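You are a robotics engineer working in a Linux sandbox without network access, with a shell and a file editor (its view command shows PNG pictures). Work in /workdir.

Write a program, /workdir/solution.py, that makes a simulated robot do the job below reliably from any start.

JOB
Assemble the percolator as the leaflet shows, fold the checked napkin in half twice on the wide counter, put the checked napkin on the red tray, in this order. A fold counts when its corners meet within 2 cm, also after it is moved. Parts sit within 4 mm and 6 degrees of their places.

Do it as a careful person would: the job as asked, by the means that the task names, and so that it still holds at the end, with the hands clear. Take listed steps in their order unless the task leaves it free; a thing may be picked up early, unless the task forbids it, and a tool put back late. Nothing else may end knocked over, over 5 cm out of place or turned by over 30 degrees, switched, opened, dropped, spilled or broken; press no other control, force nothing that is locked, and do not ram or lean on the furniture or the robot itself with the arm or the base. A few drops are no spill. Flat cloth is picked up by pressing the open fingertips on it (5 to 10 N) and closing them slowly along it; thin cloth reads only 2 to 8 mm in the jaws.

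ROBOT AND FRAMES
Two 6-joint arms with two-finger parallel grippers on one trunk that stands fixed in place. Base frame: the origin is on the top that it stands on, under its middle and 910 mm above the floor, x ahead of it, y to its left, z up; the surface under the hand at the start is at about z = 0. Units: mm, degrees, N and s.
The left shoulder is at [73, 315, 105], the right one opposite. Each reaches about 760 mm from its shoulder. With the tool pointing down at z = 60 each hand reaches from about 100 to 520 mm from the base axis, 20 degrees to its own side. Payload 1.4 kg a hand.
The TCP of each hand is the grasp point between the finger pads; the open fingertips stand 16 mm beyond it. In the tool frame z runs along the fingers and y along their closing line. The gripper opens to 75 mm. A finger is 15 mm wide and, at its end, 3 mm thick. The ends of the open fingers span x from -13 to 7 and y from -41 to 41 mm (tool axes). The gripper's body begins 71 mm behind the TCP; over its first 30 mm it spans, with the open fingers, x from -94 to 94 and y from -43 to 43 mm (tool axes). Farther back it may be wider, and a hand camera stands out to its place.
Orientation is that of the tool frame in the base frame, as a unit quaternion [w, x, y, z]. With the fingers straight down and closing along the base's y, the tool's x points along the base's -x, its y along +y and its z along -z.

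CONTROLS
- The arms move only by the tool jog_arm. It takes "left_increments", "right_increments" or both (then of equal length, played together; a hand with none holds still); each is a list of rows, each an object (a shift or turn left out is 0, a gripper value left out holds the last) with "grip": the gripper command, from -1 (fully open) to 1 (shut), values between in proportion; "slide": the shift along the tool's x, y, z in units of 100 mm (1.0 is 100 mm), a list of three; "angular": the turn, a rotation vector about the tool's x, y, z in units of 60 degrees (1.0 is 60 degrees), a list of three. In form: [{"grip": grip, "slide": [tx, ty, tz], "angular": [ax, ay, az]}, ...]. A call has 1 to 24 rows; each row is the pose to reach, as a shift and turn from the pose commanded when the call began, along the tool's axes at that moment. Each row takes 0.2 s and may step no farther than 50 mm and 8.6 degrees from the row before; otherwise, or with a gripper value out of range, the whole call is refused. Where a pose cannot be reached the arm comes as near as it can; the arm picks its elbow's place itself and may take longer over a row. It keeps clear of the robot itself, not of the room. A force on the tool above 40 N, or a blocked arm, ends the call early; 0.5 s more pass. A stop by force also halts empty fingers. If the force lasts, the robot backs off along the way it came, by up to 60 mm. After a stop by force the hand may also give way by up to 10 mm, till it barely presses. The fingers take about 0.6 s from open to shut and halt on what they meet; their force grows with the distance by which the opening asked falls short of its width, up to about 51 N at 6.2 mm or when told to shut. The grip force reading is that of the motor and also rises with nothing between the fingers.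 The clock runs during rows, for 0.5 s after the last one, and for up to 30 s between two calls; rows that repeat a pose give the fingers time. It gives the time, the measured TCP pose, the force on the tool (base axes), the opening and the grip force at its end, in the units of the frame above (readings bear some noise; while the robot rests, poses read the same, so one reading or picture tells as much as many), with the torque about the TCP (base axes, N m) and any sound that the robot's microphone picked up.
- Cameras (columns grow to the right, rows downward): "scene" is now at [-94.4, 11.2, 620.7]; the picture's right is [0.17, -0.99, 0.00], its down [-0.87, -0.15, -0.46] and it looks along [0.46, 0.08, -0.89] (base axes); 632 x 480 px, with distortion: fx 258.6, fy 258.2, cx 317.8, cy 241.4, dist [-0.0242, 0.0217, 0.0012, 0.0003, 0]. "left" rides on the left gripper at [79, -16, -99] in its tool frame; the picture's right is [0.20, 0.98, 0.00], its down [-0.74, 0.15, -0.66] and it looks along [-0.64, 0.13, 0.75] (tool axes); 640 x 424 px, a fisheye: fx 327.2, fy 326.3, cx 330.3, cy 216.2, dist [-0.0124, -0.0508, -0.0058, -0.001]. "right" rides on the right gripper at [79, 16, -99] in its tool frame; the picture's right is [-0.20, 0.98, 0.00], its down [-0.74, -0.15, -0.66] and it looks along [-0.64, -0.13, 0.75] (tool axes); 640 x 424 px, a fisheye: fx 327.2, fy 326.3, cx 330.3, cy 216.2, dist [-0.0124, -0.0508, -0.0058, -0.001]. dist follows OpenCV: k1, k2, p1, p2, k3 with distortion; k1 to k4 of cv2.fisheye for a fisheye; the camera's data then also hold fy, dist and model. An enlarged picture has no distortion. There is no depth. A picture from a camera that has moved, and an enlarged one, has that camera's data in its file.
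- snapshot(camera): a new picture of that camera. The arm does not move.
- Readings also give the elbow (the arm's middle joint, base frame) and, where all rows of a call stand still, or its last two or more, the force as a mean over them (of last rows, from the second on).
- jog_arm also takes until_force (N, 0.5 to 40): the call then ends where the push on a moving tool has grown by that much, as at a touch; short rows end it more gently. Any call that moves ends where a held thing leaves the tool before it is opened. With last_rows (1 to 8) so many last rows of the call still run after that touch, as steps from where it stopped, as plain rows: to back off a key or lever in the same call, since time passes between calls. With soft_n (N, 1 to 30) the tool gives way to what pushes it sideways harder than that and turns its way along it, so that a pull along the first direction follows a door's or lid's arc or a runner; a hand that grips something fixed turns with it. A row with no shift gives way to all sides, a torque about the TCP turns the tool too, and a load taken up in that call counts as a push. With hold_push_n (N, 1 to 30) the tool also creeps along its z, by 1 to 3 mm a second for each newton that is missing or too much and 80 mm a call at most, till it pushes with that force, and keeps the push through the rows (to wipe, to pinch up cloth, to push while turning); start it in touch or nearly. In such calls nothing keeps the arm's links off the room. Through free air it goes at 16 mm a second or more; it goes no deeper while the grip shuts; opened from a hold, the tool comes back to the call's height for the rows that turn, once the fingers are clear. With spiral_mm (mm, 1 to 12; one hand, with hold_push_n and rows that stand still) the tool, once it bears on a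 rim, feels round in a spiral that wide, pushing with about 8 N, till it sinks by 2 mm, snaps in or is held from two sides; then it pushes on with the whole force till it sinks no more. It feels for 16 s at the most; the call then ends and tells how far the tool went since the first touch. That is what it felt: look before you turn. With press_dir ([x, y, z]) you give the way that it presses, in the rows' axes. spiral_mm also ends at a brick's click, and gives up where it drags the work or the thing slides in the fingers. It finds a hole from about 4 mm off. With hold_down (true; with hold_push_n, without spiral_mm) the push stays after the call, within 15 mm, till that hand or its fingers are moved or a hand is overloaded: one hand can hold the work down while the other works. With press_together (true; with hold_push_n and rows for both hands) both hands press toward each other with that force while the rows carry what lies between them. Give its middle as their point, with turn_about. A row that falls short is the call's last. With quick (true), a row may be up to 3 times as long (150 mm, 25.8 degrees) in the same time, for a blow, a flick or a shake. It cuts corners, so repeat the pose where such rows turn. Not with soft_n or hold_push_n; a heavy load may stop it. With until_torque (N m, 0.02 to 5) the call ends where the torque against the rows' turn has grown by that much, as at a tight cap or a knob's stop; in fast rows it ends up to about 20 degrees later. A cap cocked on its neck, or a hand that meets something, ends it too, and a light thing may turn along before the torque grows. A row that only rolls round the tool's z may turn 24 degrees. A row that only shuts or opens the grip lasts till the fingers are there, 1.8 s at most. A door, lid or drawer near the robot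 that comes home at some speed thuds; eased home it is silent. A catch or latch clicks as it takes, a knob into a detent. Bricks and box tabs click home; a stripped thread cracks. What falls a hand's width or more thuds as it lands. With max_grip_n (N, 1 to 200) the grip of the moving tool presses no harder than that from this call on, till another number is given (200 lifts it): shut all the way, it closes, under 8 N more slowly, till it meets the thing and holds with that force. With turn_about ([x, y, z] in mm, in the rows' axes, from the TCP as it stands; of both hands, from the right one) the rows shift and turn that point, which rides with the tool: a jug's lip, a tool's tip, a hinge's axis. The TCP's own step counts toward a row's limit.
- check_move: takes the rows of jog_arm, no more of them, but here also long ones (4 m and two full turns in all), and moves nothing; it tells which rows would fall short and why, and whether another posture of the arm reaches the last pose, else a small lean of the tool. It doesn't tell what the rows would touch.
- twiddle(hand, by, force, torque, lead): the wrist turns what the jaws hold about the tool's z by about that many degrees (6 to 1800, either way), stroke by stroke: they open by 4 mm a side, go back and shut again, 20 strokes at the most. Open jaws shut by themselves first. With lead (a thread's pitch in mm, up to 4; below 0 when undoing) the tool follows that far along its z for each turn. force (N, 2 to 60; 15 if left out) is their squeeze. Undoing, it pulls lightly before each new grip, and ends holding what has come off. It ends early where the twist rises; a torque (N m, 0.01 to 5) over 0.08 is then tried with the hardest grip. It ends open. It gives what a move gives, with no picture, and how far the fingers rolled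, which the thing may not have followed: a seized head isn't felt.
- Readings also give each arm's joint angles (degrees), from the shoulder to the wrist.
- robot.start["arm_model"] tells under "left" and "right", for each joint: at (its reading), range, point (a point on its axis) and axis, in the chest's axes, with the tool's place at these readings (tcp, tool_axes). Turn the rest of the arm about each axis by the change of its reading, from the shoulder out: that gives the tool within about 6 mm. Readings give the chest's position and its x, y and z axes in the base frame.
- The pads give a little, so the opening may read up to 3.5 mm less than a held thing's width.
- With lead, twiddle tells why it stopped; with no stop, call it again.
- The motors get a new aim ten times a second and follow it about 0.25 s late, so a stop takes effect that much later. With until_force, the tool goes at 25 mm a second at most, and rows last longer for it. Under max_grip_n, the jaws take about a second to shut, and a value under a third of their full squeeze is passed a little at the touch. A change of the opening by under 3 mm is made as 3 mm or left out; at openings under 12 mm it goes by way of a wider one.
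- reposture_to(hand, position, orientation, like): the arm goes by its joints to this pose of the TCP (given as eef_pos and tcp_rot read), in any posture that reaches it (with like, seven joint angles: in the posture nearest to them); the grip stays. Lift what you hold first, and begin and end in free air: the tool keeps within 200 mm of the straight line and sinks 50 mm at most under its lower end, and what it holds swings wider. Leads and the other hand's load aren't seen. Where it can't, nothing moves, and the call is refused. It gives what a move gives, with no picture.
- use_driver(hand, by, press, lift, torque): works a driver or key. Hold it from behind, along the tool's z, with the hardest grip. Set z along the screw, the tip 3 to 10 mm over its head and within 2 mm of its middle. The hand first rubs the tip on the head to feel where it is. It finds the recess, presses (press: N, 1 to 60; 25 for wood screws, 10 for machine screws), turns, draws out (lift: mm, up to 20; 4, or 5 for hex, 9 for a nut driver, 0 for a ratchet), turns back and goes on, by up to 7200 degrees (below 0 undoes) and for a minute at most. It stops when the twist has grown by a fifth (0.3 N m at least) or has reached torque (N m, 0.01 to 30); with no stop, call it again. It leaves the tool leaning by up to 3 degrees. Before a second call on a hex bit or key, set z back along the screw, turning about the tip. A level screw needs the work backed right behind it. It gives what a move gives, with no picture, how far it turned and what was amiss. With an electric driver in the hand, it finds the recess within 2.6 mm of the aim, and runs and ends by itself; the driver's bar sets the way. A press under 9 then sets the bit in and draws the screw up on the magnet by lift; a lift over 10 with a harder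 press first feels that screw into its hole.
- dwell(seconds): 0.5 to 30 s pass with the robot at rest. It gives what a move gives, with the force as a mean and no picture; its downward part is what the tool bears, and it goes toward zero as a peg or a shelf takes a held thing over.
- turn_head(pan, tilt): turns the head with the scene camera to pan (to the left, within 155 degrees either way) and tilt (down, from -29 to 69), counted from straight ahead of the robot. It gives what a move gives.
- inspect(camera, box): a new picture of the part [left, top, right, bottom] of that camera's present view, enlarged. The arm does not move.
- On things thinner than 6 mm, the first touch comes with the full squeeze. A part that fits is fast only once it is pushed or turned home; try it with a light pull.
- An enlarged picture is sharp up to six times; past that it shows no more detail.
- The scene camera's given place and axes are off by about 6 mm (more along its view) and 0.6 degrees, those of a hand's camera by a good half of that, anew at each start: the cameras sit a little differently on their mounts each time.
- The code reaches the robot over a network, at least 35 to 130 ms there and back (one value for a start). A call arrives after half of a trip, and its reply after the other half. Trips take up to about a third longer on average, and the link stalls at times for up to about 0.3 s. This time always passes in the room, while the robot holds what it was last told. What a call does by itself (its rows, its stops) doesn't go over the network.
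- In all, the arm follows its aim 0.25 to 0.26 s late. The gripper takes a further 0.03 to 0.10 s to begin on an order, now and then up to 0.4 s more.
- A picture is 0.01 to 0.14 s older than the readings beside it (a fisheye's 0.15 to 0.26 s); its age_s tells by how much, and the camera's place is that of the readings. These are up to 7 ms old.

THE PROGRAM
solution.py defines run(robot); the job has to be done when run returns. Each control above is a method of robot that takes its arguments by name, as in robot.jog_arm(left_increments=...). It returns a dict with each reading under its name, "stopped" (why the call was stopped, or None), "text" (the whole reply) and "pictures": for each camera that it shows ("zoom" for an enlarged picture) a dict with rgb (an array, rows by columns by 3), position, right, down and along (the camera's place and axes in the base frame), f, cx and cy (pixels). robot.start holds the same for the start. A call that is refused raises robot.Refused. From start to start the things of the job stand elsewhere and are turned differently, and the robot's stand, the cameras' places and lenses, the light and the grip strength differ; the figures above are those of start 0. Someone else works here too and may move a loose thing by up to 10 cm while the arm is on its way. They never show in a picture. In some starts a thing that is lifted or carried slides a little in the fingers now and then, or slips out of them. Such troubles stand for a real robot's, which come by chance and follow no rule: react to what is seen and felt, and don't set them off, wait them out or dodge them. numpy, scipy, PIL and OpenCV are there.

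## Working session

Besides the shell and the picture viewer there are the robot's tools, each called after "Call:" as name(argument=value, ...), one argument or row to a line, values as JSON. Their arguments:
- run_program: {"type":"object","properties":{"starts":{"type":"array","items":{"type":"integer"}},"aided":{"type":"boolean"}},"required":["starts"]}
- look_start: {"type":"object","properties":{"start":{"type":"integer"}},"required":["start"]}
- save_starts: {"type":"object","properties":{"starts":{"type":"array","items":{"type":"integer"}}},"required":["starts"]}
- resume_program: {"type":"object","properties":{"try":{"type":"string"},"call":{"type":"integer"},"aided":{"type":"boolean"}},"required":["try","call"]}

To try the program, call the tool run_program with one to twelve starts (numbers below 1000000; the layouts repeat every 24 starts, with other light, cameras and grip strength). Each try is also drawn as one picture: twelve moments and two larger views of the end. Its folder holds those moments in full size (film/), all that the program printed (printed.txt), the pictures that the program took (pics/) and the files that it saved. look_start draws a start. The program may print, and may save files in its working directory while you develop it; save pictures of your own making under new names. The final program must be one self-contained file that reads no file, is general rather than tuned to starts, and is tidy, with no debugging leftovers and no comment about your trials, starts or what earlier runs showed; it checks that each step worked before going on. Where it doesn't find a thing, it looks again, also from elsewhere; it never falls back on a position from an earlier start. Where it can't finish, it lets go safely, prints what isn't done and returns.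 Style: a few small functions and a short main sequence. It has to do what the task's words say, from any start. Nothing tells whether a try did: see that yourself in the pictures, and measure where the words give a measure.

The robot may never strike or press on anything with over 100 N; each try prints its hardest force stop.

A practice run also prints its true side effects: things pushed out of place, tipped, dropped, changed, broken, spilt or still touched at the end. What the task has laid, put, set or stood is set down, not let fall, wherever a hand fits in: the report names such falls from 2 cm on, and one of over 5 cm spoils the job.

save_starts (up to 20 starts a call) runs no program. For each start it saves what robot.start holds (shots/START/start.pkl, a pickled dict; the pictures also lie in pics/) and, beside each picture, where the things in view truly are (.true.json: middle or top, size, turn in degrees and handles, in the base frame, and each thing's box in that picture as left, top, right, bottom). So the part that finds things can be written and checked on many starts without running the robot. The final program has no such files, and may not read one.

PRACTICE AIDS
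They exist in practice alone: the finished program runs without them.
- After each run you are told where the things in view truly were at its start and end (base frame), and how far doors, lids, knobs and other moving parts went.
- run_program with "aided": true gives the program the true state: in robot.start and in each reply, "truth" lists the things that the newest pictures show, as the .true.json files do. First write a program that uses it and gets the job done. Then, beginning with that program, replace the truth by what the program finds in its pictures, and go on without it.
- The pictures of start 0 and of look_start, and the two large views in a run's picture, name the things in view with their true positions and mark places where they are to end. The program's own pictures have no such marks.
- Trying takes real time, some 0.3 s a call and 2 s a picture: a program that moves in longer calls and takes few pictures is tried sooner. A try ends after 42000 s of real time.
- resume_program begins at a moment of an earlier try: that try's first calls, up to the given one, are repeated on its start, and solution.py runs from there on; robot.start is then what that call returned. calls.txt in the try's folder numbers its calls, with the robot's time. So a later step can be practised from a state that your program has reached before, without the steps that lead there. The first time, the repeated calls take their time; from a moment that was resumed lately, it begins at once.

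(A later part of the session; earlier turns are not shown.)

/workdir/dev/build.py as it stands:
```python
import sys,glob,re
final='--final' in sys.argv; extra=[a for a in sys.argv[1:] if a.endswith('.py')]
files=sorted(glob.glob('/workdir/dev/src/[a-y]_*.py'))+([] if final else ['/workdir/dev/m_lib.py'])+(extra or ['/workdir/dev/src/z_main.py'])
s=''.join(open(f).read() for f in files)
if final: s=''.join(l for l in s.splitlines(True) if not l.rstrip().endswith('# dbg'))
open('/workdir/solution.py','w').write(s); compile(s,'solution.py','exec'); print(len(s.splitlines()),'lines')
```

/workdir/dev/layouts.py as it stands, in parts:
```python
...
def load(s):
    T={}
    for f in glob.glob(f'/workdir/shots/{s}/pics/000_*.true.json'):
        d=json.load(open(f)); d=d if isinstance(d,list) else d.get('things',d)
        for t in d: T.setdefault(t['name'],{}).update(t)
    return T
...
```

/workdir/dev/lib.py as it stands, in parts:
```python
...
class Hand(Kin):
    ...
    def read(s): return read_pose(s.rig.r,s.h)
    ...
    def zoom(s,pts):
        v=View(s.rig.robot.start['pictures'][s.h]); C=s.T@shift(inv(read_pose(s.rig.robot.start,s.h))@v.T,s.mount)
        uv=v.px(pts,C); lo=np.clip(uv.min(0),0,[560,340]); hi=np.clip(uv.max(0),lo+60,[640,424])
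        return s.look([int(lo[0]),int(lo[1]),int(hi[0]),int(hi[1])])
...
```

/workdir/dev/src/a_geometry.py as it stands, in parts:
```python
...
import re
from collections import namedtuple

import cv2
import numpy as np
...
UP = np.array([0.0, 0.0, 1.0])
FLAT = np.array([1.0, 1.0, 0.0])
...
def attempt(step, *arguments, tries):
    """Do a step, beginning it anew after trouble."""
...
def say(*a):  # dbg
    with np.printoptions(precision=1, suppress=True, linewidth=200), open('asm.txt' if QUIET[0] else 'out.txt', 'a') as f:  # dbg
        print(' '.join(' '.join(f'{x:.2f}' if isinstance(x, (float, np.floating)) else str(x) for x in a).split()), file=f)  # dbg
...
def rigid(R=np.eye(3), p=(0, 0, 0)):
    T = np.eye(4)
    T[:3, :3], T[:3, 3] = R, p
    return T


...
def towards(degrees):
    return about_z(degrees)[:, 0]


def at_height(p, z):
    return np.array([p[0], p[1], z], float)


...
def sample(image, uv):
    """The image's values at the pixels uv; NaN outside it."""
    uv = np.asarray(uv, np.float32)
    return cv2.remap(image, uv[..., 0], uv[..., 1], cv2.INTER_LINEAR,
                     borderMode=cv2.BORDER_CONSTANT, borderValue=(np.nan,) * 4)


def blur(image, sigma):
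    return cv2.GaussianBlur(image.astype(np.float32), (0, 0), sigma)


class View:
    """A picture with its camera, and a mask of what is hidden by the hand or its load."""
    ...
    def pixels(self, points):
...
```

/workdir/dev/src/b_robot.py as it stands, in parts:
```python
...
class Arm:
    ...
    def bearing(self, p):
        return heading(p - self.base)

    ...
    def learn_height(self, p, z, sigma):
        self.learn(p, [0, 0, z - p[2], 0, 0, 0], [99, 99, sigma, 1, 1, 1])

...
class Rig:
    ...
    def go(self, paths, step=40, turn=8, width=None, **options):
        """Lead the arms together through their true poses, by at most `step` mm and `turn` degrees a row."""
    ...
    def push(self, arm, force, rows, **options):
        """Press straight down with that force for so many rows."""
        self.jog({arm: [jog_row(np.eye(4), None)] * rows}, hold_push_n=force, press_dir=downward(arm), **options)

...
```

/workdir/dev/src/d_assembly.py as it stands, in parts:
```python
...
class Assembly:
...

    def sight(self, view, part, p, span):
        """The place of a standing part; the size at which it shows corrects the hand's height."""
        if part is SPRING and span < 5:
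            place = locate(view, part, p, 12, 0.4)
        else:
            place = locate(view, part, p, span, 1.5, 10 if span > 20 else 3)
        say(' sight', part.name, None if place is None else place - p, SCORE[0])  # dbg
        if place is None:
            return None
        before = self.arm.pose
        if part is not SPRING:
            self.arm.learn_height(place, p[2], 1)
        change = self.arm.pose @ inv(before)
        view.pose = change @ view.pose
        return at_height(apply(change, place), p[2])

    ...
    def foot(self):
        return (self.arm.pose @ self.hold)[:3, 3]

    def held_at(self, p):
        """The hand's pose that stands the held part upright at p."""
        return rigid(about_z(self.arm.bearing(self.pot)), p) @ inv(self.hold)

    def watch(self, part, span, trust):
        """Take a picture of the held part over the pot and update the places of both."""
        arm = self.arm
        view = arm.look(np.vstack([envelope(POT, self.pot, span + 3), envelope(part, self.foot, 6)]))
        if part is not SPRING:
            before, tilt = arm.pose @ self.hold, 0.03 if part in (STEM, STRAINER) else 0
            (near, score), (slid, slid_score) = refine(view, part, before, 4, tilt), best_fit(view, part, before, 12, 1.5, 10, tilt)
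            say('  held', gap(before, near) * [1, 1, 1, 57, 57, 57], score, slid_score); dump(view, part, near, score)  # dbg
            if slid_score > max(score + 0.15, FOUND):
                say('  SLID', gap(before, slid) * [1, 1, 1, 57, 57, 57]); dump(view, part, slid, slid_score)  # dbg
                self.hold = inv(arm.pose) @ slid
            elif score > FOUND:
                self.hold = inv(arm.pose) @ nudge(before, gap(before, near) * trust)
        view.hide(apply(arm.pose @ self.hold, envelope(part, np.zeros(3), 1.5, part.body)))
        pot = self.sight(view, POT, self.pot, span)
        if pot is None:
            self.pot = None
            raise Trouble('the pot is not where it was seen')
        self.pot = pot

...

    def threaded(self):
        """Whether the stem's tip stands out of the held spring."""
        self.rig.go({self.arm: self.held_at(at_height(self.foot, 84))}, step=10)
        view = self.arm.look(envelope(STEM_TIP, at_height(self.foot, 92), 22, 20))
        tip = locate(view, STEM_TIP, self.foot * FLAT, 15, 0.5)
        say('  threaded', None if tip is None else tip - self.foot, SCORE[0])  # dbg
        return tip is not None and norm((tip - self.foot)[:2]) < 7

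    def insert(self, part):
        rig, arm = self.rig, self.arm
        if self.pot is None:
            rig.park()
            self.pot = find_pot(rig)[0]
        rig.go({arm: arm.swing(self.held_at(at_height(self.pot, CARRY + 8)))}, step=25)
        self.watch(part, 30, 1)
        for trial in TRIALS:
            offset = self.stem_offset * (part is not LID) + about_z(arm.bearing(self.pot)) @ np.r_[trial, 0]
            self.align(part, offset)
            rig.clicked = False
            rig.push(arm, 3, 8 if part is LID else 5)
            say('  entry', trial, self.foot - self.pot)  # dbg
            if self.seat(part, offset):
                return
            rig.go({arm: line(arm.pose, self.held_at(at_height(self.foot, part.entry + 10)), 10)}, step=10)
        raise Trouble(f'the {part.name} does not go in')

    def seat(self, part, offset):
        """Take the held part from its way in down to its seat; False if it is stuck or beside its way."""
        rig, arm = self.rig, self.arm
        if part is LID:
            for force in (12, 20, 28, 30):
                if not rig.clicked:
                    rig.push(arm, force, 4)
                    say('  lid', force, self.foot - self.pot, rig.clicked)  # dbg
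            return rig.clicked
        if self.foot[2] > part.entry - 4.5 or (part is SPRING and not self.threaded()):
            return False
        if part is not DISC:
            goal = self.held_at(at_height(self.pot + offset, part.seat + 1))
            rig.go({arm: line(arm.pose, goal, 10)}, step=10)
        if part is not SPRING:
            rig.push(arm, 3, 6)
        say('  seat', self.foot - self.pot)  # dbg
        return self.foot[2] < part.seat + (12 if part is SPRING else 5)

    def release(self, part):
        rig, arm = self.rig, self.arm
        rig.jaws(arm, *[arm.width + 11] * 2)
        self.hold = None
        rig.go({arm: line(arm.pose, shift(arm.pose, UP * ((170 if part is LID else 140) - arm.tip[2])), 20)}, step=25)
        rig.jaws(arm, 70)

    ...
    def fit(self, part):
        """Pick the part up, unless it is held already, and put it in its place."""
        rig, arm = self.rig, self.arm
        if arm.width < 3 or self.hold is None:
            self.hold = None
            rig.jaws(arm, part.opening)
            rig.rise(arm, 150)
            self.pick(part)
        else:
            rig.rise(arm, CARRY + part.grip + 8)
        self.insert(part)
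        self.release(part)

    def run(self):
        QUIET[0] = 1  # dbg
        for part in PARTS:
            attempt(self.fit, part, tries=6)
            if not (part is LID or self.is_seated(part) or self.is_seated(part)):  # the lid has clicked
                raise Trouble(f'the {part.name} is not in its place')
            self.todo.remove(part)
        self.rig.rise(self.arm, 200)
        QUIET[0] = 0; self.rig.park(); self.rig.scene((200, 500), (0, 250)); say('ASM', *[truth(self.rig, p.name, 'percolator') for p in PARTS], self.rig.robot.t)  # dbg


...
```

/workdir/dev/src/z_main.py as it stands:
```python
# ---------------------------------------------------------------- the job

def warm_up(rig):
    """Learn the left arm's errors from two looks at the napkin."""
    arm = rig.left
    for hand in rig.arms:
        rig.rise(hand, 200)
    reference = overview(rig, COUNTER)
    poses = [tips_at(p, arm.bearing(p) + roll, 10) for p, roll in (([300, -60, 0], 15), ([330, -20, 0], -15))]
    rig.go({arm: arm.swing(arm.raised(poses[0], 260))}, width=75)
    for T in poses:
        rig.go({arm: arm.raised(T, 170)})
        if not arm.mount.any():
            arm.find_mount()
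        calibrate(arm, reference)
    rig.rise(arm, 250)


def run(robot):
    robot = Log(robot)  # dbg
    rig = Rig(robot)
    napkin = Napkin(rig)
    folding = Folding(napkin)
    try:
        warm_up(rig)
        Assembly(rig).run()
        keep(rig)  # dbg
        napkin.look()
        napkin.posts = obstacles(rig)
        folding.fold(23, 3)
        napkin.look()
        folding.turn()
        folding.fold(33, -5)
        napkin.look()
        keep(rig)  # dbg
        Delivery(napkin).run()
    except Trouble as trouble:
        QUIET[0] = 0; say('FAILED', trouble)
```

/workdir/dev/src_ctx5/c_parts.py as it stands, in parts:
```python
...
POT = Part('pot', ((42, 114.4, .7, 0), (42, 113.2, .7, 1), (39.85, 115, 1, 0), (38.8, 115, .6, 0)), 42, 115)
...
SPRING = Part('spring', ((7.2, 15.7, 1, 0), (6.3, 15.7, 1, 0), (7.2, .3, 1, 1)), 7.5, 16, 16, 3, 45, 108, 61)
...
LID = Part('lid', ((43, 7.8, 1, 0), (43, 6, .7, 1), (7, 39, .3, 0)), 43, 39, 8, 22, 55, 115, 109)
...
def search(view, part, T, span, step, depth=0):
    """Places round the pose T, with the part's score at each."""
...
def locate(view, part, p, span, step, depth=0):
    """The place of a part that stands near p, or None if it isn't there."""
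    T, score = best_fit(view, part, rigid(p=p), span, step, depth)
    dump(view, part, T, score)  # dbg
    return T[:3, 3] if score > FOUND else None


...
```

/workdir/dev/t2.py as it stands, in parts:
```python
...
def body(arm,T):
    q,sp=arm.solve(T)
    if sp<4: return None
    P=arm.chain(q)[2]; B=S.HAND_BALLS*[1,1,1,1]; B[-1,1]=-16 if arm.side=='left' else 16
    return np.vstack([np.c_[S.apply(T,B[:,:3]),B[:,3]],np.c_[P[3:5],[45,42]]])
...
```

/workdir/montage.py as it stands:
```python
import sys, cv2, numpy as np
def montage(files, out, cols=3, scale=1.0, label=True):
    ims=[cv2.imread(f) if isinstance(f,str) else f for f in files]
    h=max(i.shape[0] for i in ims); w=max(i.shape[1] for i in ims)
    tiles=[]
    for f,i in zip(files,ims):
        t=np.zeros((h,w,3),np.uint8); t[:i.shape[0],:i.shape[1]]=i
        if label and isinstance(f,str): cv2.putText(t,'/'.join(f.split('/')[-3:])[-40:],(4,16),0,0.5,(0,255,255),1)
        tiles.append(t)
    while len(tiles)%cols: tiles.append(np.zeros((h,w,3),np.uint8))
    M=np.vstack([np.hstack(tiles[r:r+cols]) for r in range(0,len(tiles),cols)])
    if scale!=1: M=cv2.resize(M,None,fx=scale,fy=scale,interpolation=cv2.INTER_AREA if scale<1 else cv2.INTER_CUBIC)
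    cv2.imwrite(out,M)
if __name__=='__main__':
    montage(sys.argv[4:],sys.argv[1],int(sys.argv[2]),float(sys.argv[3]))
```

```bash
cd /workdir && cat dev/src/c_parts.py; diff dev/src_ctx5/d_assembly.py dev/src/d_assembly.py | head -60
```

```text
# ---------------------------------------------------------------- finding the parts

# rings: circular edges as (radius, height, weight, only the near half shows); body: height of the wide part;
# grip: height at which it is held; entry, seat: height of its foot where it first meets the pot or stem, and at the end
Part = namedtuple('Part', 'name rings radius height body grip opening entry seat', defaults=[0] * 7)
POT = Part('pot', ((42, 114.4, .7, 0), (42, 113.2, .7, 1), (39.85, 115, 1, 0), (38.8, 115, .6, 0)), 42, 115)
STEM_TIP = Part('tip', ((2.9, 108, 1, 0),))
STEM = Part('pump stem', ((36.5, 2.5, 1, 0), (37, 1.9, .7, 0)), 37, 104, 3, 82, 60, 115, 4)
SPRING = Part('spring', ((7.2, 15.7, 1, 0), (6.3, 15.7, 1, 0), (7.2, .3, 1, 1)), 7.5, 16, 16, 3, 45, 108, 61)
STRAINER = Part('strainer', ((28.5, 35.3, .8, 0), (25.5, 35.8, 1, 0), (28.3, .7, .6, 1), (7.7, 33.8, .3, 0),
                             (4.5, 33.8, .3, 0)), 29, 36, 36, 25, 26, 108, 64)
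DISC = Part('spreader disc', ((29.3, 2, 1, 0), (30, 1.4, .7, 0), (8.4, 12, .2, 0), (5.2, 12, .2, 0)),
            30, 12, 3, 5, 45, 108, 100)
LID = Part('lid', ((43, 7.8, 1, 0), (43, 6, .7, 1), (7, 39, .3, 0)), 43, 39, 8, 22, 55, 115, 109)
PARTS = (STEM, SPRING, STRAINER, DISC, LID)
TRAY_HALF, TRAY_FLOOR = 130, 4
FOUND = 0.4  # the least score of a part that is really there


def envelope(part, p, margin, top=None):
    """Points round a part that stands at p."""
    heights = [part.height] if part is POT else [0, min(part.height, 40) if top is None else top]
    return np.vstack([circle(p + UP * z, part.radius + margin) for z in heights])


def edge_maps(view, p, step):
    """Per pixel: the edge's doubled direction with saturated and with graded strength, and whether it is seen."""
    s = max(0.8, 0.45 * step * view.f[0] / norm(p - view.eye))
    gy, gx = np.gradient(cv2.GaussianBlur(np.sqrt(view.rgb), (0, 0), s) * np.float32(s), axis=(0, 1))
    a, b, m = np.sum(gx * gx - gy * gy, -1), np.sum(2 * gx * gy, -1), np.sum(gx * gx + gy * gy, -1) + 0.08
    seen = cv2.dilate(view.hidden, np.ones((3, 3)), iterations=int(2 * s)) == 0
    return [(np.dstack([a / n, b / n, 1 + 0 * m]) * seen[..., None]).astype(np.float32) for n in (m, m ** 0.75)]


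def ring_scores(view, maps, part, T, moves, n):
    """How well the part's rings lie on edges, for each move (shift, turn about its first ring) from the pose T."""
    out = circle([0, 0, 0], 1, n) @ T[:3, :3].T
    near = out @ unit((view.eye - T[:3, 3]) * FLAT) > 0.35
    rings = np.vstack([np.c_[r * out + (z - part.rings[0][1]) * T[:3, 2], np.cross(T[:3, 2], out), [w] * n][near | (not half)]
                       for r, z, w, half in part.rings])
    scores, weights = [], rings[:, 6]
    for batch in np.array_split(moves[:, None], len(moves) // 2000 + 1):
        points = apply(T, UP * part.rings[0][1]) + rings[:, :3] + batch[..., :3] + np.cross(batch[..., 3:], rings[:, :3])
        uv = view.pixels(points)
        dx, dy = np.moveaxis(view.pixels(points + rings[:, 3:6] / 2) - uv, -1, 0)
        a, b, seen = np.moveaxis(np.nan_to_num(sample(maps, uv)), -1, 0)
        along = (a * (dy * dy - dx * dx) - 2 * b * dx * dy) / (dx * dx + dy * dy + 1e-12)
        scores.append(along @ weights / (seen @ weights + 0.12 * weights.sum()))
    return np.concatenate(scores)


def spring_scores(view, p, span, step):
    """Places round p, and how much each looks like a small, finely striped cylinder."""
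    res = step / 3
    grid = plane(p - span - 25, p + span + 25, p[2] + 8, res)
    image = cv2.GaussianBlur(np.sqrt(view.top_down(grid)), (0, 0), 0.7)
    busy = np.sum(np.nan_to_num(np.gradient(image, axis=(0, 1))) ** 2, axis=(0, -1))
    ray, n = p + UP * 8 - view.eye, int(26 / res)
    slant, xy = ray[:2] / ray[2] * 7, np.dstack(np.mgrid[-n:n + 1, -n:n + 1]) * res
    distance = norm(xy - np.clip(xy @ slant / (slant @ slant), -1, 1)[..., None] * slant)
    inside, around = distance < 7.7, (distance >= 7.7) & (distance < 13)
    scores = 1.6 * cv2.filter2D(np.sqrt(busy / (busy + 0.5)), -1, inside / inside.sum() - around / around.sum())
    within = np.abs(grid - p)[..., :2].max(-1) <= span
    return grid[within] - UP * 8, scores[within]


def search(view, part, T, span, step, depth=0):
    """Places round the pose T, with the part's score at each."""
    if part is SPRING and step > 1:
        return spring_scores(view, T[:3, 3], span, step)
    steps = np.arange(-(span // step), span // step + 1) * step
    moves = lattice(steps, steps, np.arange(-(depth // 2), depth // 2 + 1) * 2, [0], [0], [0])
    maps = edge_maps(view, apply(T, UP * part.rings[0][1]), step)[0]
    return T[:3, 3] + moves[:, :3], ring_scores(view, maps, part, T, moves, 32)


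def refine(view, part, T, depth=0, tilt=0):
    """The pose near T at which the part fits best, and its score; depth and tilt say how far these may be off."""
    pivot = apply(T, UP * part.rings[0][1])
    ray = np.r_[(pivot - view.eye) / abs(pivot - view.eye)[2], 0, 0, 0]
    free = np.array([*np.eye(6)[:2], 1.5 * ray, *0.02 * np.eye(6)[3:5]])[:5 if tilt else 3 if depth else 2]
    steps, spread = lattice(*[(0, -1, 1)] * len(free)) @ free, np.array([1e3, 1e3, depth or 1, tilt or 1, tilt or 1, 1])
    move = np.zeros(6)
    for step in (1, 0.5, 0.25):
        saturated, graded = edge_maps(view, pivot, step)
        for size in [step] * 5 + [step / 2] * 2:
            moves = move + steps * size
            scores = ring_scores(view, graded, part, T, moves, 72)
            move = moves[np.argmax(scores * (1 - 0.02 * np.sum((moves / spread) ** 2, 1)))]
    R = rotvec(move[3:])
    return (rigid(R @ T[:3, :3], pivot + move[:3] + R @ (T[:3, 3] - pivot)),
            ring_scores(view, saturated, part, T, move[None], 72)[0])


def best_fit(view, part, T, span, step, depth=0, tilt=0):
    """The part's best pose within `span` to the sides and `depth` in height of the pose T, and its score."""
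    places, scores = search(view, part, T, span, step, depth)
    T, score = rigid(T[:3, :3], places[scores.argmax()]), scores.max()
    return (T, score) if part is SPRING and step > 1 else refine(view, part, T, min(depth, 4), tilt)


def locate(view, part, p, span, step, depth=0):
    """The place of a part that stands near p, or None if it isn't there."""
    T, score = best_fit(view, part, rigid(p=p), span, step, depth)
    dump(view, part, T, score)  # dbg
    return T[:3, 3] if score > FOUND else None


COUNT = [0]  # dbg
def dump(view, part, T, score):  # dbg
    COUNT[0] += 1; im = view.rgb[..., ::-1].astype(np.uint8).copy(); im[view.hidden > 0] = im[view.hidden > 0] // 2 + np.uint8([60, 0, 60])  # dbg
    for r, z, *_ in part.rings or [(7.5, 0), (7.5, 16)]:  # dbg
        for u in view.pixels(apply(T, circle(UP * z, r, 40))): cv2.circle(im, tuple(np.clip(u, -999, 9999).round().astype(int).tolist()), 1, (0, 255, 255), -1)  # dbg
    cv2.putText(im, f'{COUNT[0]} {score:.2f}', (5, 25), 0, 0.8, (255, 255, 255), 2); cv2.imwrite(f'f{COUNT[0]:03d}_{part.name[:4]}.jpg', im); SCORE[0] = score  # dbg
SCORE = [0]  # dbg
def find_pot(rig):
    """The pot's place, and the scene camera's picture of it: a round rim over a blue body."""
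    view = rig.scene((170, 600), (-100, 330), (0, 115))
    places, scores = search(view, POT, rigid(p=(385, 115, 0)), 200, 2.5)
    red, green, blue = np.moveaxis(sample(blur(view.rgb, 3), view.pixels(places[:, None] + UP[None] * [[20], [50], [80]])), -1, 0)
    scores += 0.3 * np.mean((blue > 1.1 * red) & (blue > green), 1)
    pot = locate(view, POT, places[scores.argmax()], 5, 1.5)
    if pot is None:
        raise Trouble('the pot is not in sight')
    return pot, view


def find_tray(view):
    """The pose of the red tray's middle."""
    grid = plane((50, 0), (700, 680), 8, 4)
    red, green, _ = np.moveaxis(view.top_down(grid) + 4, -1, 0)
    redness, best = np.nan_to_num(np.clip(3 * (red - green) / (red + green), -1, 1)), []
    for yaw in range(0, 90, 3):
        reach = np.abs(plane((-212, -212), (213, 213), 0, 4) @ about_z(yaw)).max(-1) - TRAY_HALF
        inside, outside = (reach < 0) & (reach > -30), (reach > 0) & (reach < 20)
        scores = cv2.filter2D(redness, -1, inside / inside.sum() - outside / outside.sum(), borderType=cv2.BORDER_CONSTANT)
        best.append((scores.max(), yaw, scores.argmax()))
    score, yaw, index = max(best)
    if score < 0.7:
        raise Trouble('the red tray is not in sight')
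    return rigid(about_z(yaw), at_height(grid.reshape(-1, 3)[index], TRAY_FLOOR))


def off_tray(tray, points):
    """How far the points lie outside the tray; below 0 inside it."""
    return np.abs(apply(inv(tray), points)[..., :2]).max(-1) - TRAY_HALF


def survey(view, tray, parts, ruled_out):
    """Where the parts stand: the clearest one is settled first, and hides its place from the others."""
    maps, found, taken = {part: search(view, part, tray, 230, 2.5) for part in parts}, {}, []
    for part, (places, scores) in maps.items():
        scores -= 0.15 * (off_tray(tray, places) > -12) + 0.4 * (part is SPRING)
        for place in ruled_out:
            scores[norm(places - place) < 10] = -1
    while maps:
        part = max(maps, key=lambda k: maps[k][1].max())
        places, scores = maps.pop(part)
        place = found[part] = places[scores.argmax()]
        if off_tray(tray, place) > 0:
            place[2] = 0
        top = place + (place - view.eye) * FLAT * part.body / view.eye[2]
        for other, (places, scores) in maps.items():
            scores[np.minimum(norm(places - place), norm(places - top)) < part.radius + min(other.radius / 2, 12)] = -1
    return found


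177,179c177,178
<         if part is not LID:
<             pot = self.sight(view, POT, self.pot, 8)
<             self.pot = self.pot if pot is None else pot
---
>         pot = self.sight(view, POT, self.pot, 8)
>         self.pot = self.pot if pot is None else pot
187c186
<         seen = locate(view, part, at_height(self.pot, part.seat), 8 if part is LID else 4, 1, 3)
---
>         seen = locate(view, part, at_height(self.pot, part.seat), 4, 1, 3)
204a204
>         QUIET[0] = 1  # dbg
207c207
<             if not (self.is_seated(part) or self.is_seated(part)):
---
>             if not (part is LID or self.is_seated(part) or self.is_seated(part)):  # the lid has clicked
209a210,211
>         self.rig.rise(self.arm, 200)
>         QUIET[0] = 0; self.rig.park(); self.rig.scene((200, 500), (0, 250)); say('ASM', *[truth(self.rig, p.name, 'percolator') for p in PARTS], self.rig.robot.t)  # dbg
```

```bash
cd /workdir && grep -n -A14 '^lid \[' runs/047_start4/asm.txt | cut -c1-170; tail -22 runs/047_start4/asm.txt | head -16| cut -c1-170; echo ======; grep -A44 '^lid \[' runs/047_start12/asm.txt | grep -v -E '^(held|sight)' | cut -c1-150; echo =====; grep -B4 TROUBLE runs/047_start9/asm.txt | cut -c1-150
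```

```text
113:lid [297.5 329.5 4. ] [288. 321. 4. 0.]
114-lid grasp [12. 7.1 18. ] 7.12
115-sight lid [-13.1 -4.1 -2. ] 0.71
116-sight lid [ 1.2 -0.9 0.6] 0.62
117-sight lid [-0.2 -0.2 0.2] 0.50
118-tip err [-0.1 0.6 -0.5] width 22.70
119-held [0. 0.8 0.6 0. 0. 0. ] 0.64 0.64
120-sight pot [-0.5 -0.2 1.1] 0.69
121-held [-0.1 -0.4 -0.6 0. 0. 0. ] 0.57 0.57
122-sight pot [ 1.2 -0.2 -1.1] 0.68
123-err [ -0.9 -0.6 136.3] true [ -1.1 -0.6 135. 0. ]
124-held [0. 0.1 0.2 0. 0. 0. ] 0.59 0.59
125-sight pot [ 0.6 0.2 -0.6] 0.59
126-err [ -1.6 -0.7 127.8] true [ -1.1 -0.6 126. 1. ]
127-held [-0.2 -0.1 0. 0. 0. 0. ] 0.60 0.60
sight pot [ 0.6 0.2 -0.6] 0.59
err [ -1.6 -0.7 127.8] true [ -1.1 -0.6 126. 1. ]
held [-0.2 -0.1 0. 0. 0. 0. ] 0.60 0.60
sight pot [-0.4 1.4 0.6] 0.68
err [ 0.8 -1.6 131.4] true [ -0.1 -1.6 131. 0. ]
held [-0.2 -0.3 0.4 0. 0. 0. ] 0.59 0.59
sight pot [-0.2 0.1 0.9] 0.65
err [ 0.4 -0.9 127.4] true [ -1.1 -0.6 127. 1. ]
entry (0, 0) [ 1.7 -0.3 109.7]
lid 12 [ 2.8 -0.9 108.9] False
lid 20 [ 4.1 -1.3 107.9] False
NOTE None ['heard: snap']
lid 28 [ 5.9 -2.2 106.2] True
NOTE stopped in row 1 (left hand): the force on the tool passed its limit at 40 N (the readings are from after the stop); the commanded []
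TROUBLE fit stopped in row 1 (left hand): the force on the tool passed its limit at 40 N (the readings are from after the stop); the commanded pose is now the measured on
held [-1.8 1.7 0.8 0. 0. 0. ] 0.04 0.28
======
lid [340. 233.5 4. ] [351. 232. 4. 0.]
lid grasp [ 12. -13.4 18. ] -13.38
tip err [-0.9 -0.5 -1.6] width 22.70
err [ 3.1 -1.6 133.8] true [ 4.4 -2.1 128. 1. ]
err [ 0. 1.2 122.6] true [ 1.4 -0.1 116. 2. ]
err [ -1. 0.5 132.1] true [ 1.4 -1.1 125. 1. ]
err [ -1.3 -0.5 133.2] true [ 2.4 -1.1 126. 1. ]
entry (0, 0) [ -0.7 -1.9 122. ]
lid 12 [ 2.8 -4.5 120.3] False
lid 20 [ 0.2 -3.4 118.1] False
lid 28 [ -0.6 -2.7 116.4] False
lid 30 [ 0.7 -4.1 115.4] False
TROUBLE fit the pot is not where it was seen
err [ 1.3 -1.5 133.9] true [ 5.2 -3.1 123. 9. ]
err [ -2.2 0.1 127.6] true [ 2.2 -2.1 116. 8. ]
err [ 1.1 -1.5 127.3] true [ 4.2 -3.1 116. 9. ]
err [ 1.8 -2. 126.1] true [ 3.2 -3.1 117. 9. ]
entry (0, 0) [ 0.9 -2.8 114. ]
lid 12 [ 1. -3.5 112.6] False
lid 20 [ 2.7 -4.6 111.6] False
=====
pump stem [229.5 401. 4. ] [229. 399. 4. 0.]
pump stem grasp [11.1 60.7 21. ] 30.75
sight pump stem [ 0.8 -5. 2.2] 0.74
sight pump stem None 0.03
TROUBLE fit the pump stem is not where it was seen
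--
sight spring [0. 0. 0.] 1.02
touch left -0.23
sight spring [-4.1 -0.5 0. ] 0.55
tip err [-4.1 -0.1 1.4] width 0.00
TROUBLE fit the spring was not gripped
```

```bash
cd /workdir && grep -n -B6 -A10 'held thing left' runs/047_start4/asm.txt | cut -c1-150 | head -40; grep -n -A12 '^lid \[' runs/047_start12/asm.txt | cut -c1-150; ls runs/047_start4 | tail -12 | tr '\n' ' '; ls runs/047_start12 | grep -E 'f0[6-9]' | tr '\n' ' '; tail -12 runs/047_start4/calls.txt | cut -c1-150
```

```text
54-strainer [417.5 459.5 4. ] [408. 448. 4. 0.]
55-strainer grasp [12. 24.1 18. ] 24.06
56-sight strainer [-16.7 -5.1 -0.5] 0.82
57-sight strainer [ 0.6 -0.8 0. ] 0.74
58-sight strainer [-0.5 0.3 -1.2] 0.71
59-tip err [-1.1 0.8 -0.5] width 13.40
60:NOTE stopped in row 9 (left hand): the held thing left the tool; the commanded pose is now the measured one ['heard: thud']
61:TROUBLE fit stopped in row 9 (left hand): the held thing left the tool; the commanded pose is now the measured one
62-strainer [437.5 324.5 4. ] [429. 316. 4. 0.]
63-strainer grasp [12. 3.7 18. ] 3.74
64-sight strainer [-12.5 -1.1 1.4] 0.82
65-sight strainer [ 0.3 -1.7 -0.4] 0.76
66-sight strainer [ 1.1 -1.3 0.2] 0.73
67-tip err [ 1.1 0.4 -0.2] width 13.40
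68-held [-0.1 1.4 -0.9 1. -0.3 -0. ] 0.74 0.74
69-sight pot [-0.7 -0.9 1.1] 0.73
70-held [ 0.1 -0.1 0.4 -0. -0.1 0. ] 0.73 0.73
71-sight pot [ 1. 1.3 -0.2] 0.67
87:lid [340. 233.5 4. ] [351. 232. 4. 0.]
88-lid grasp [ 12. -13.4 18. ] -13.38
89-sight lid [ 1.3 5.8 -2.9] 0.76
90-sight lid [-0.7 1.8 -1.1] 0.75
91-sight lid [-0.5 0.6 -0.2] 0.71
92-tip err [-0.9 -0.5 -1.6] width 22.70
93-held [ 0.6 -0.1 1.1 0. 0. 0. ] 0.63 0.62
94-sight pot [ 6.7 -2.7 -6.2] 0.66
95-held [0.5 0.6 0.4 0. 0. 0. ] 0.63 0.63
96-sight pot [-2.8 1.9 2.2] 0.65
97-err [ 3.1 -1.6 133.8] true [ 4.4 -2.1 128. 1. ]
98-held [-0.6 -0.5 -0.6 0. 0. 0. ] 0.63 0.63
99-sight pot [-0.2 -0.7 0.2] 0.51
f078_pot.jpg f079_pot.jpg f080_pot.jpg f081_pot.jpg f082_pot.jpg film film.png out.txt pics printed.txt s004_look.jpg solution.py f060_lid.jpg f061_pot.jpg f062_lid.jpg f063_pot.jpg f064_lid.jpg f065_pot.jpg f066_pot.jpg f067_lid.jpg f068_pot.jpg f069_lid.jpg f070_pot.jpg f071_lid.jpg f072_pot.jpg f073_lid.jpg f074_pot.jpg f075_lid.jpg f076_pot.jpg f077_lid.jpg f078_pot.jpg f079_lid.jpg f080_pot.jpg f081_pot.jpg f082_lid.jpg f083_pot.jpg f084_lid.jpg f085_pot.jpg f086_lid.jpg f087_pot.jpg f088_lid.jpg f089_pot.jpg f090_lid.jpg f091_pot.jpg f092_lid.jpg f093_pot.jpg f094_pot.jpg f095_lid.jpg f096_pot.jpg f097_lid.jpg f098_pot.jpg f099_lid.jpg 187 204.1 s jog_arm
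188 205.5 s jog_arm
189 206.3 s jog_arm
190 207.5 s jog_arm
191 208.9 s jog_arm
192 209.1 s inspect
193 210.9 s jog_arm
194 213.1 s jog_arm
195 213.2 s inspect
196 213.7 s inspect
197 214.2 s inspect
198 214.6 s inspect
```

```bash
cd /workdir && sed -n 100,125p runs/047_start12/asm.txt | cut -c1-130; python3 montage.py pics/m.png 4 0.6 $(ls runs/047_start12/f0{69,70,71,72,77,78,79,80,81,82,83,85}_*.jpg)
```

```text
err [ 0. 1.2 122.6] true [ 1.4 -0.1 116. 2. ]
held [-0.9 -0.8 0. 0. 0. 0. ] 0.64 0.64
sight pot [ 1.8 -0.2 -1.8] 0.60
err [ -1. 0.5 132.1] true [ 1.4 -1.1 125. 1. ]
held [ 0.3 0.3 -0.2 0. 0. 0. ] 0.62 0.62
sight pot [-0.5 0.2 -1.4] 0.61
err [ -1.3 -0.5 133.2] true [ 2.4 -1.1 126. 1. ]
entry (0, 0) [ -0.7 -1.9 122. ]
lid 12 [ 2.8 -4.5 120.3] False
lid 20 [ 0.2 -3.4 118.1] False
lid 28 [ -0.6 -2.7 116.4] False
lid 30 [ 0.7 -4.1 115.4] False
held [ 1. -1.2 -3.2 0. 0. 0. ] 0.41 0.41
sight pot None 0.12
TROUBLE fit the pot is not where it was seen
held [ 1.5 -1.4 0.2 0. 0. 0. ] 0.24 0.24
sight pot [10. -2. -0.9] 0.61
held [ 1.6 0.5 -1.3 0. 0. 0. ] 0.25 0.25
sight pot [-1.2 0.6 1.1] 0.62
err [ 1.3 -1.5 133.9] true [ 5.2 -3.1 123. 9. ]
held [ 1.8 0.2 -1.9 0. 0. 0. ] 0.30 0.30
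sight pot [ 0.9 -0.2 -1.2] 0.59
err [ -2.2 0.1 127.6] true [ 2.2 -2.1 116. 8. ]
held [ 1.4 0.1 -1.5 0. 0. 0. ] 0.28 0.31
sight pot [-1.1 0.9 1.6] 0.62
err [ 1.1 -1.5 127.3] true [ 4.2 -3.1 116. 9. ]
```

View /workdir/pics/m.png

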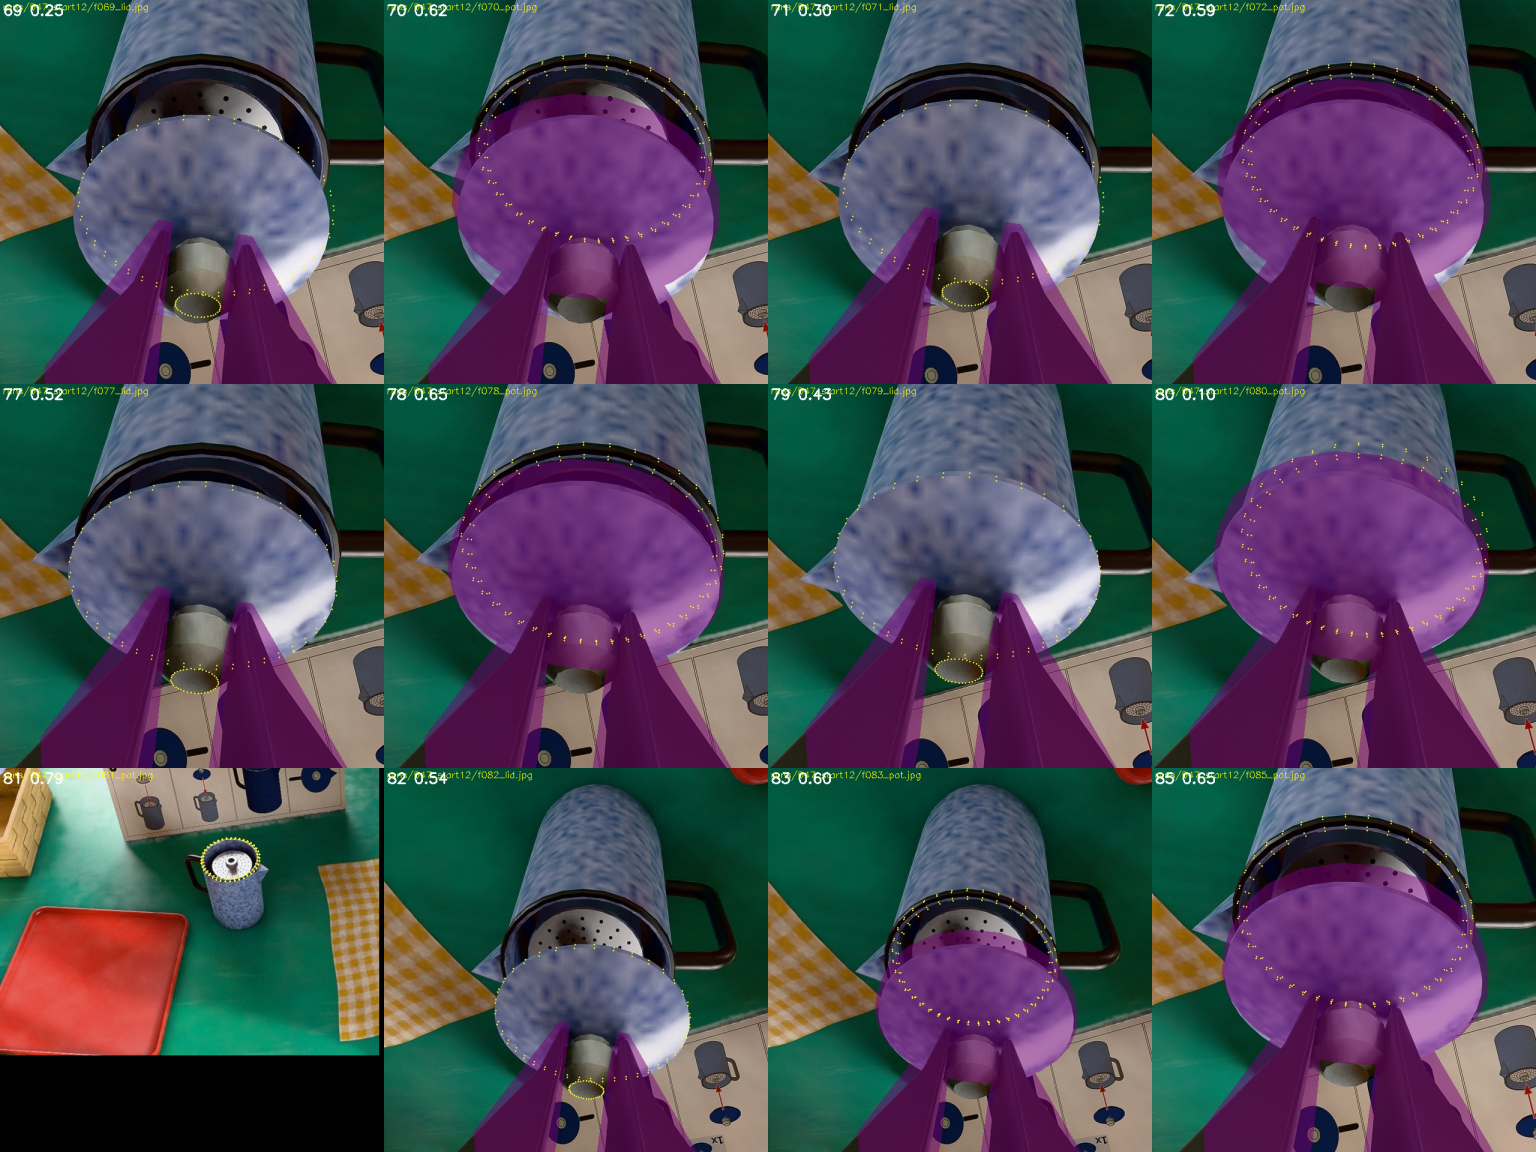

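```bash
cd /workdir && python3 - <<'E'
def sub(p,*pairs):
    s=open(p).read()
    for a,b in pairs:
        assert a in s,(p,a); s=s.replace(a,b,1)
    open(p,'w').write(s)
open('dev/ed.py','w').write('''def sub(p,*pairs):
    p='/workdir/dev/src/'+[f for f in __import__('os').listdir('/workdir/dev/src') if f.startswith(p)][0] if len(p)==1 else p
    s=open(p).read()
    for a,b in pairs:
        assert a in s,(p,a); s=s.replace(a,b,1)
    open(p,'w').write(s)
''')
sub('dev/src/d_assembly.py',
('''    def sight(self, view, part, p, span):
        """The place of a standing part; the size at which it shows corrects the hand's height."""
        if part is SPRING and span < 5:
            place = locate(view, part, p, 12, 0.4)
        else:
            place = locate(view, part, p, span, 1.5, 10 if span > 20 else 3)
''','''    def sight(self, view, part, p, span, sized=True):
        """The place of a standing part; if it is sized, the size at which it shows corrects the hand's height."""
        if part is SPRING and span < 5:
            place = locate(view, part, p, 12, 0.4)
        else:
            place = locate(view, part, p, span, 1.5, sized * (10 if span > 20 else 3))
'''),
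("        if part is not SPRING:\n            self.arm.learn_height","        if sized and part is not SPRING:\n            self.arm.learn_height"),
("pot = self.sight(view, POT, self.pot, span)\n","pot = self.sight(view, POT, self.pot, span, part is not LID or span > 20)\n"),
('''    def threaded(self):''','''    def feel_rim(self):
        """Rest the held lid across the pot's rim, to learn its height."""
        rig, arm = self.rig, self.arm
        aside = at_height(self.pot + 15 * towards(arm.bearing(self.pot)), LID.entry + 14)
        rig.go({arm: self.held_at(aside)}, step=25)
        rig.push(arm, 3, 10)
        say('  rim', self.foot - self.pot)  # dbg
        arm.learn_height(self.foot, LID.entry, 0.3)
        rig.go({arm: self.held_at(aside + UP * 6)}, step=10)
        self.watch(LID, 12, 0.5)

    def threaded(self):'''),
("        self.watch(part, 30, 1)\n","        self.watch(part, 30, 1)\n        if part is LID:\n            self.feel_rim()\n"),
('''        if part is LID:
            for force in (12, 20, 28, 30):
                if not rig.clicked:
                    rig.push(arm, force, 4)
                    say('  lid', force, self.foot - self.pot, rig.clicked)  # dbg
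            return rig.clicked
''','''        if part is LID:
            for force in (12, 20, 28, 30):
                if not rig.clicked and self.foot[2] < part.entry - 2.5:
                    with suppress(Trouble):
                        rig.push(arm, force, 4)
                    say('  lid', force, self.foot - self.pot, rig.clicked)  # dbg
            with suppress(Trouble):
                rig.push(arm, 3, 3)
            return rig.clicked
'''),
("        self.insert(part)\n        self.release(part)\n","        self.insert(part)\n"),
("tries=6)\n","tries=6)\n            attempt(self.release, part, tries=3)\n"),
("[arm.width + 11] * 2)","[min(arm.width + 11, 75)] * 2)"),
)
sub('dev/src/a_geometry.py',("from collections import namedtuple\n","from collections import namedtuple\nfrom contextlib import suppress\n"))
sub('dev/src/c_parts.py',
('''def find_pot(rig):
    """The pot's place, and the scene camera's picture of it: a round rim over a blue body."""''','''def find_pot(rig, top=POT):
    """The pot's place, and the scene camera's picture of it: a round rim or lid over a blue body."""'''),
("search(view, POT, rigid(p=(385, 115, 0)), 200, 2.5)","search(view, top, rigid(p=(385, 115, top.seat)), 200, 2.5)"),
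("    red, green, blue = np.moveaxis(sample(blur(view.rgb, 3), view.pixels(places[:, None] + UP[None] * [[20], [50], [80]])), -1, 0)",
 "    body = places[:, None] * FLAT + UP[None] * [[20], [50], [80]]\n    red, green, blue = np.moveaxis(sample(blur(view.rgb, 3), view.pixels(body)), -1, 0)"),
("locate(view, POT, places[scores.argmax()], 5, 1.5)","locate(view, top, places[scores.argmax()], 5, 1.5)"),
("    return pot, view","    return pot * FLAT, view"))
sub('dev/src/e_cloth_vision.py',("find_pot(rig)","find_pot(rig, LID)"))
E
python3 dev/build.py; ls runs/047_start2/pics | tail -4; cat > /tmp/fp.py <<'E'
import sys,json,glob,os; sys.path.insert(0,'/workdir/dev')
from off import *
import cv2
os.chdir('/tmp')
def pic(f):
    j=json.load(open(f[:-4]+'.json')); j['rgb']=cv2.imread(f)[...,::-1]; return j
for s in (2,9):
    f=sorted(glob.glob(f'/workdir/runs/047_start{s}/pics/*zoom.png'))[-1]
    r=types.SimpleNamespace(scene=lambda *a:S.View(pic(f)))
    try: print(S.find_pot(r,S.LID)[0],S.SCORE)
    except S.Trouble as e: print(e,S.SCORE)
E
python3 /tmp/fp.py
```

```text
1350 lines
225_zoom.json
225_zoom.png
226_zoom.json
226_zoom.png
[429.25  59.5    0.  ] [np.float64(0.7582229776306737)]
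[399.75  113.375   0.   ] [np.float64(0.7396955017820525)]
```

```bash
cd /workdir && python3 dev/build.py && grep -c feel_rim solution.py && ls runs | tail -3
```

```text
1350 lines
2
047_start2
047_start4
047_start9
```

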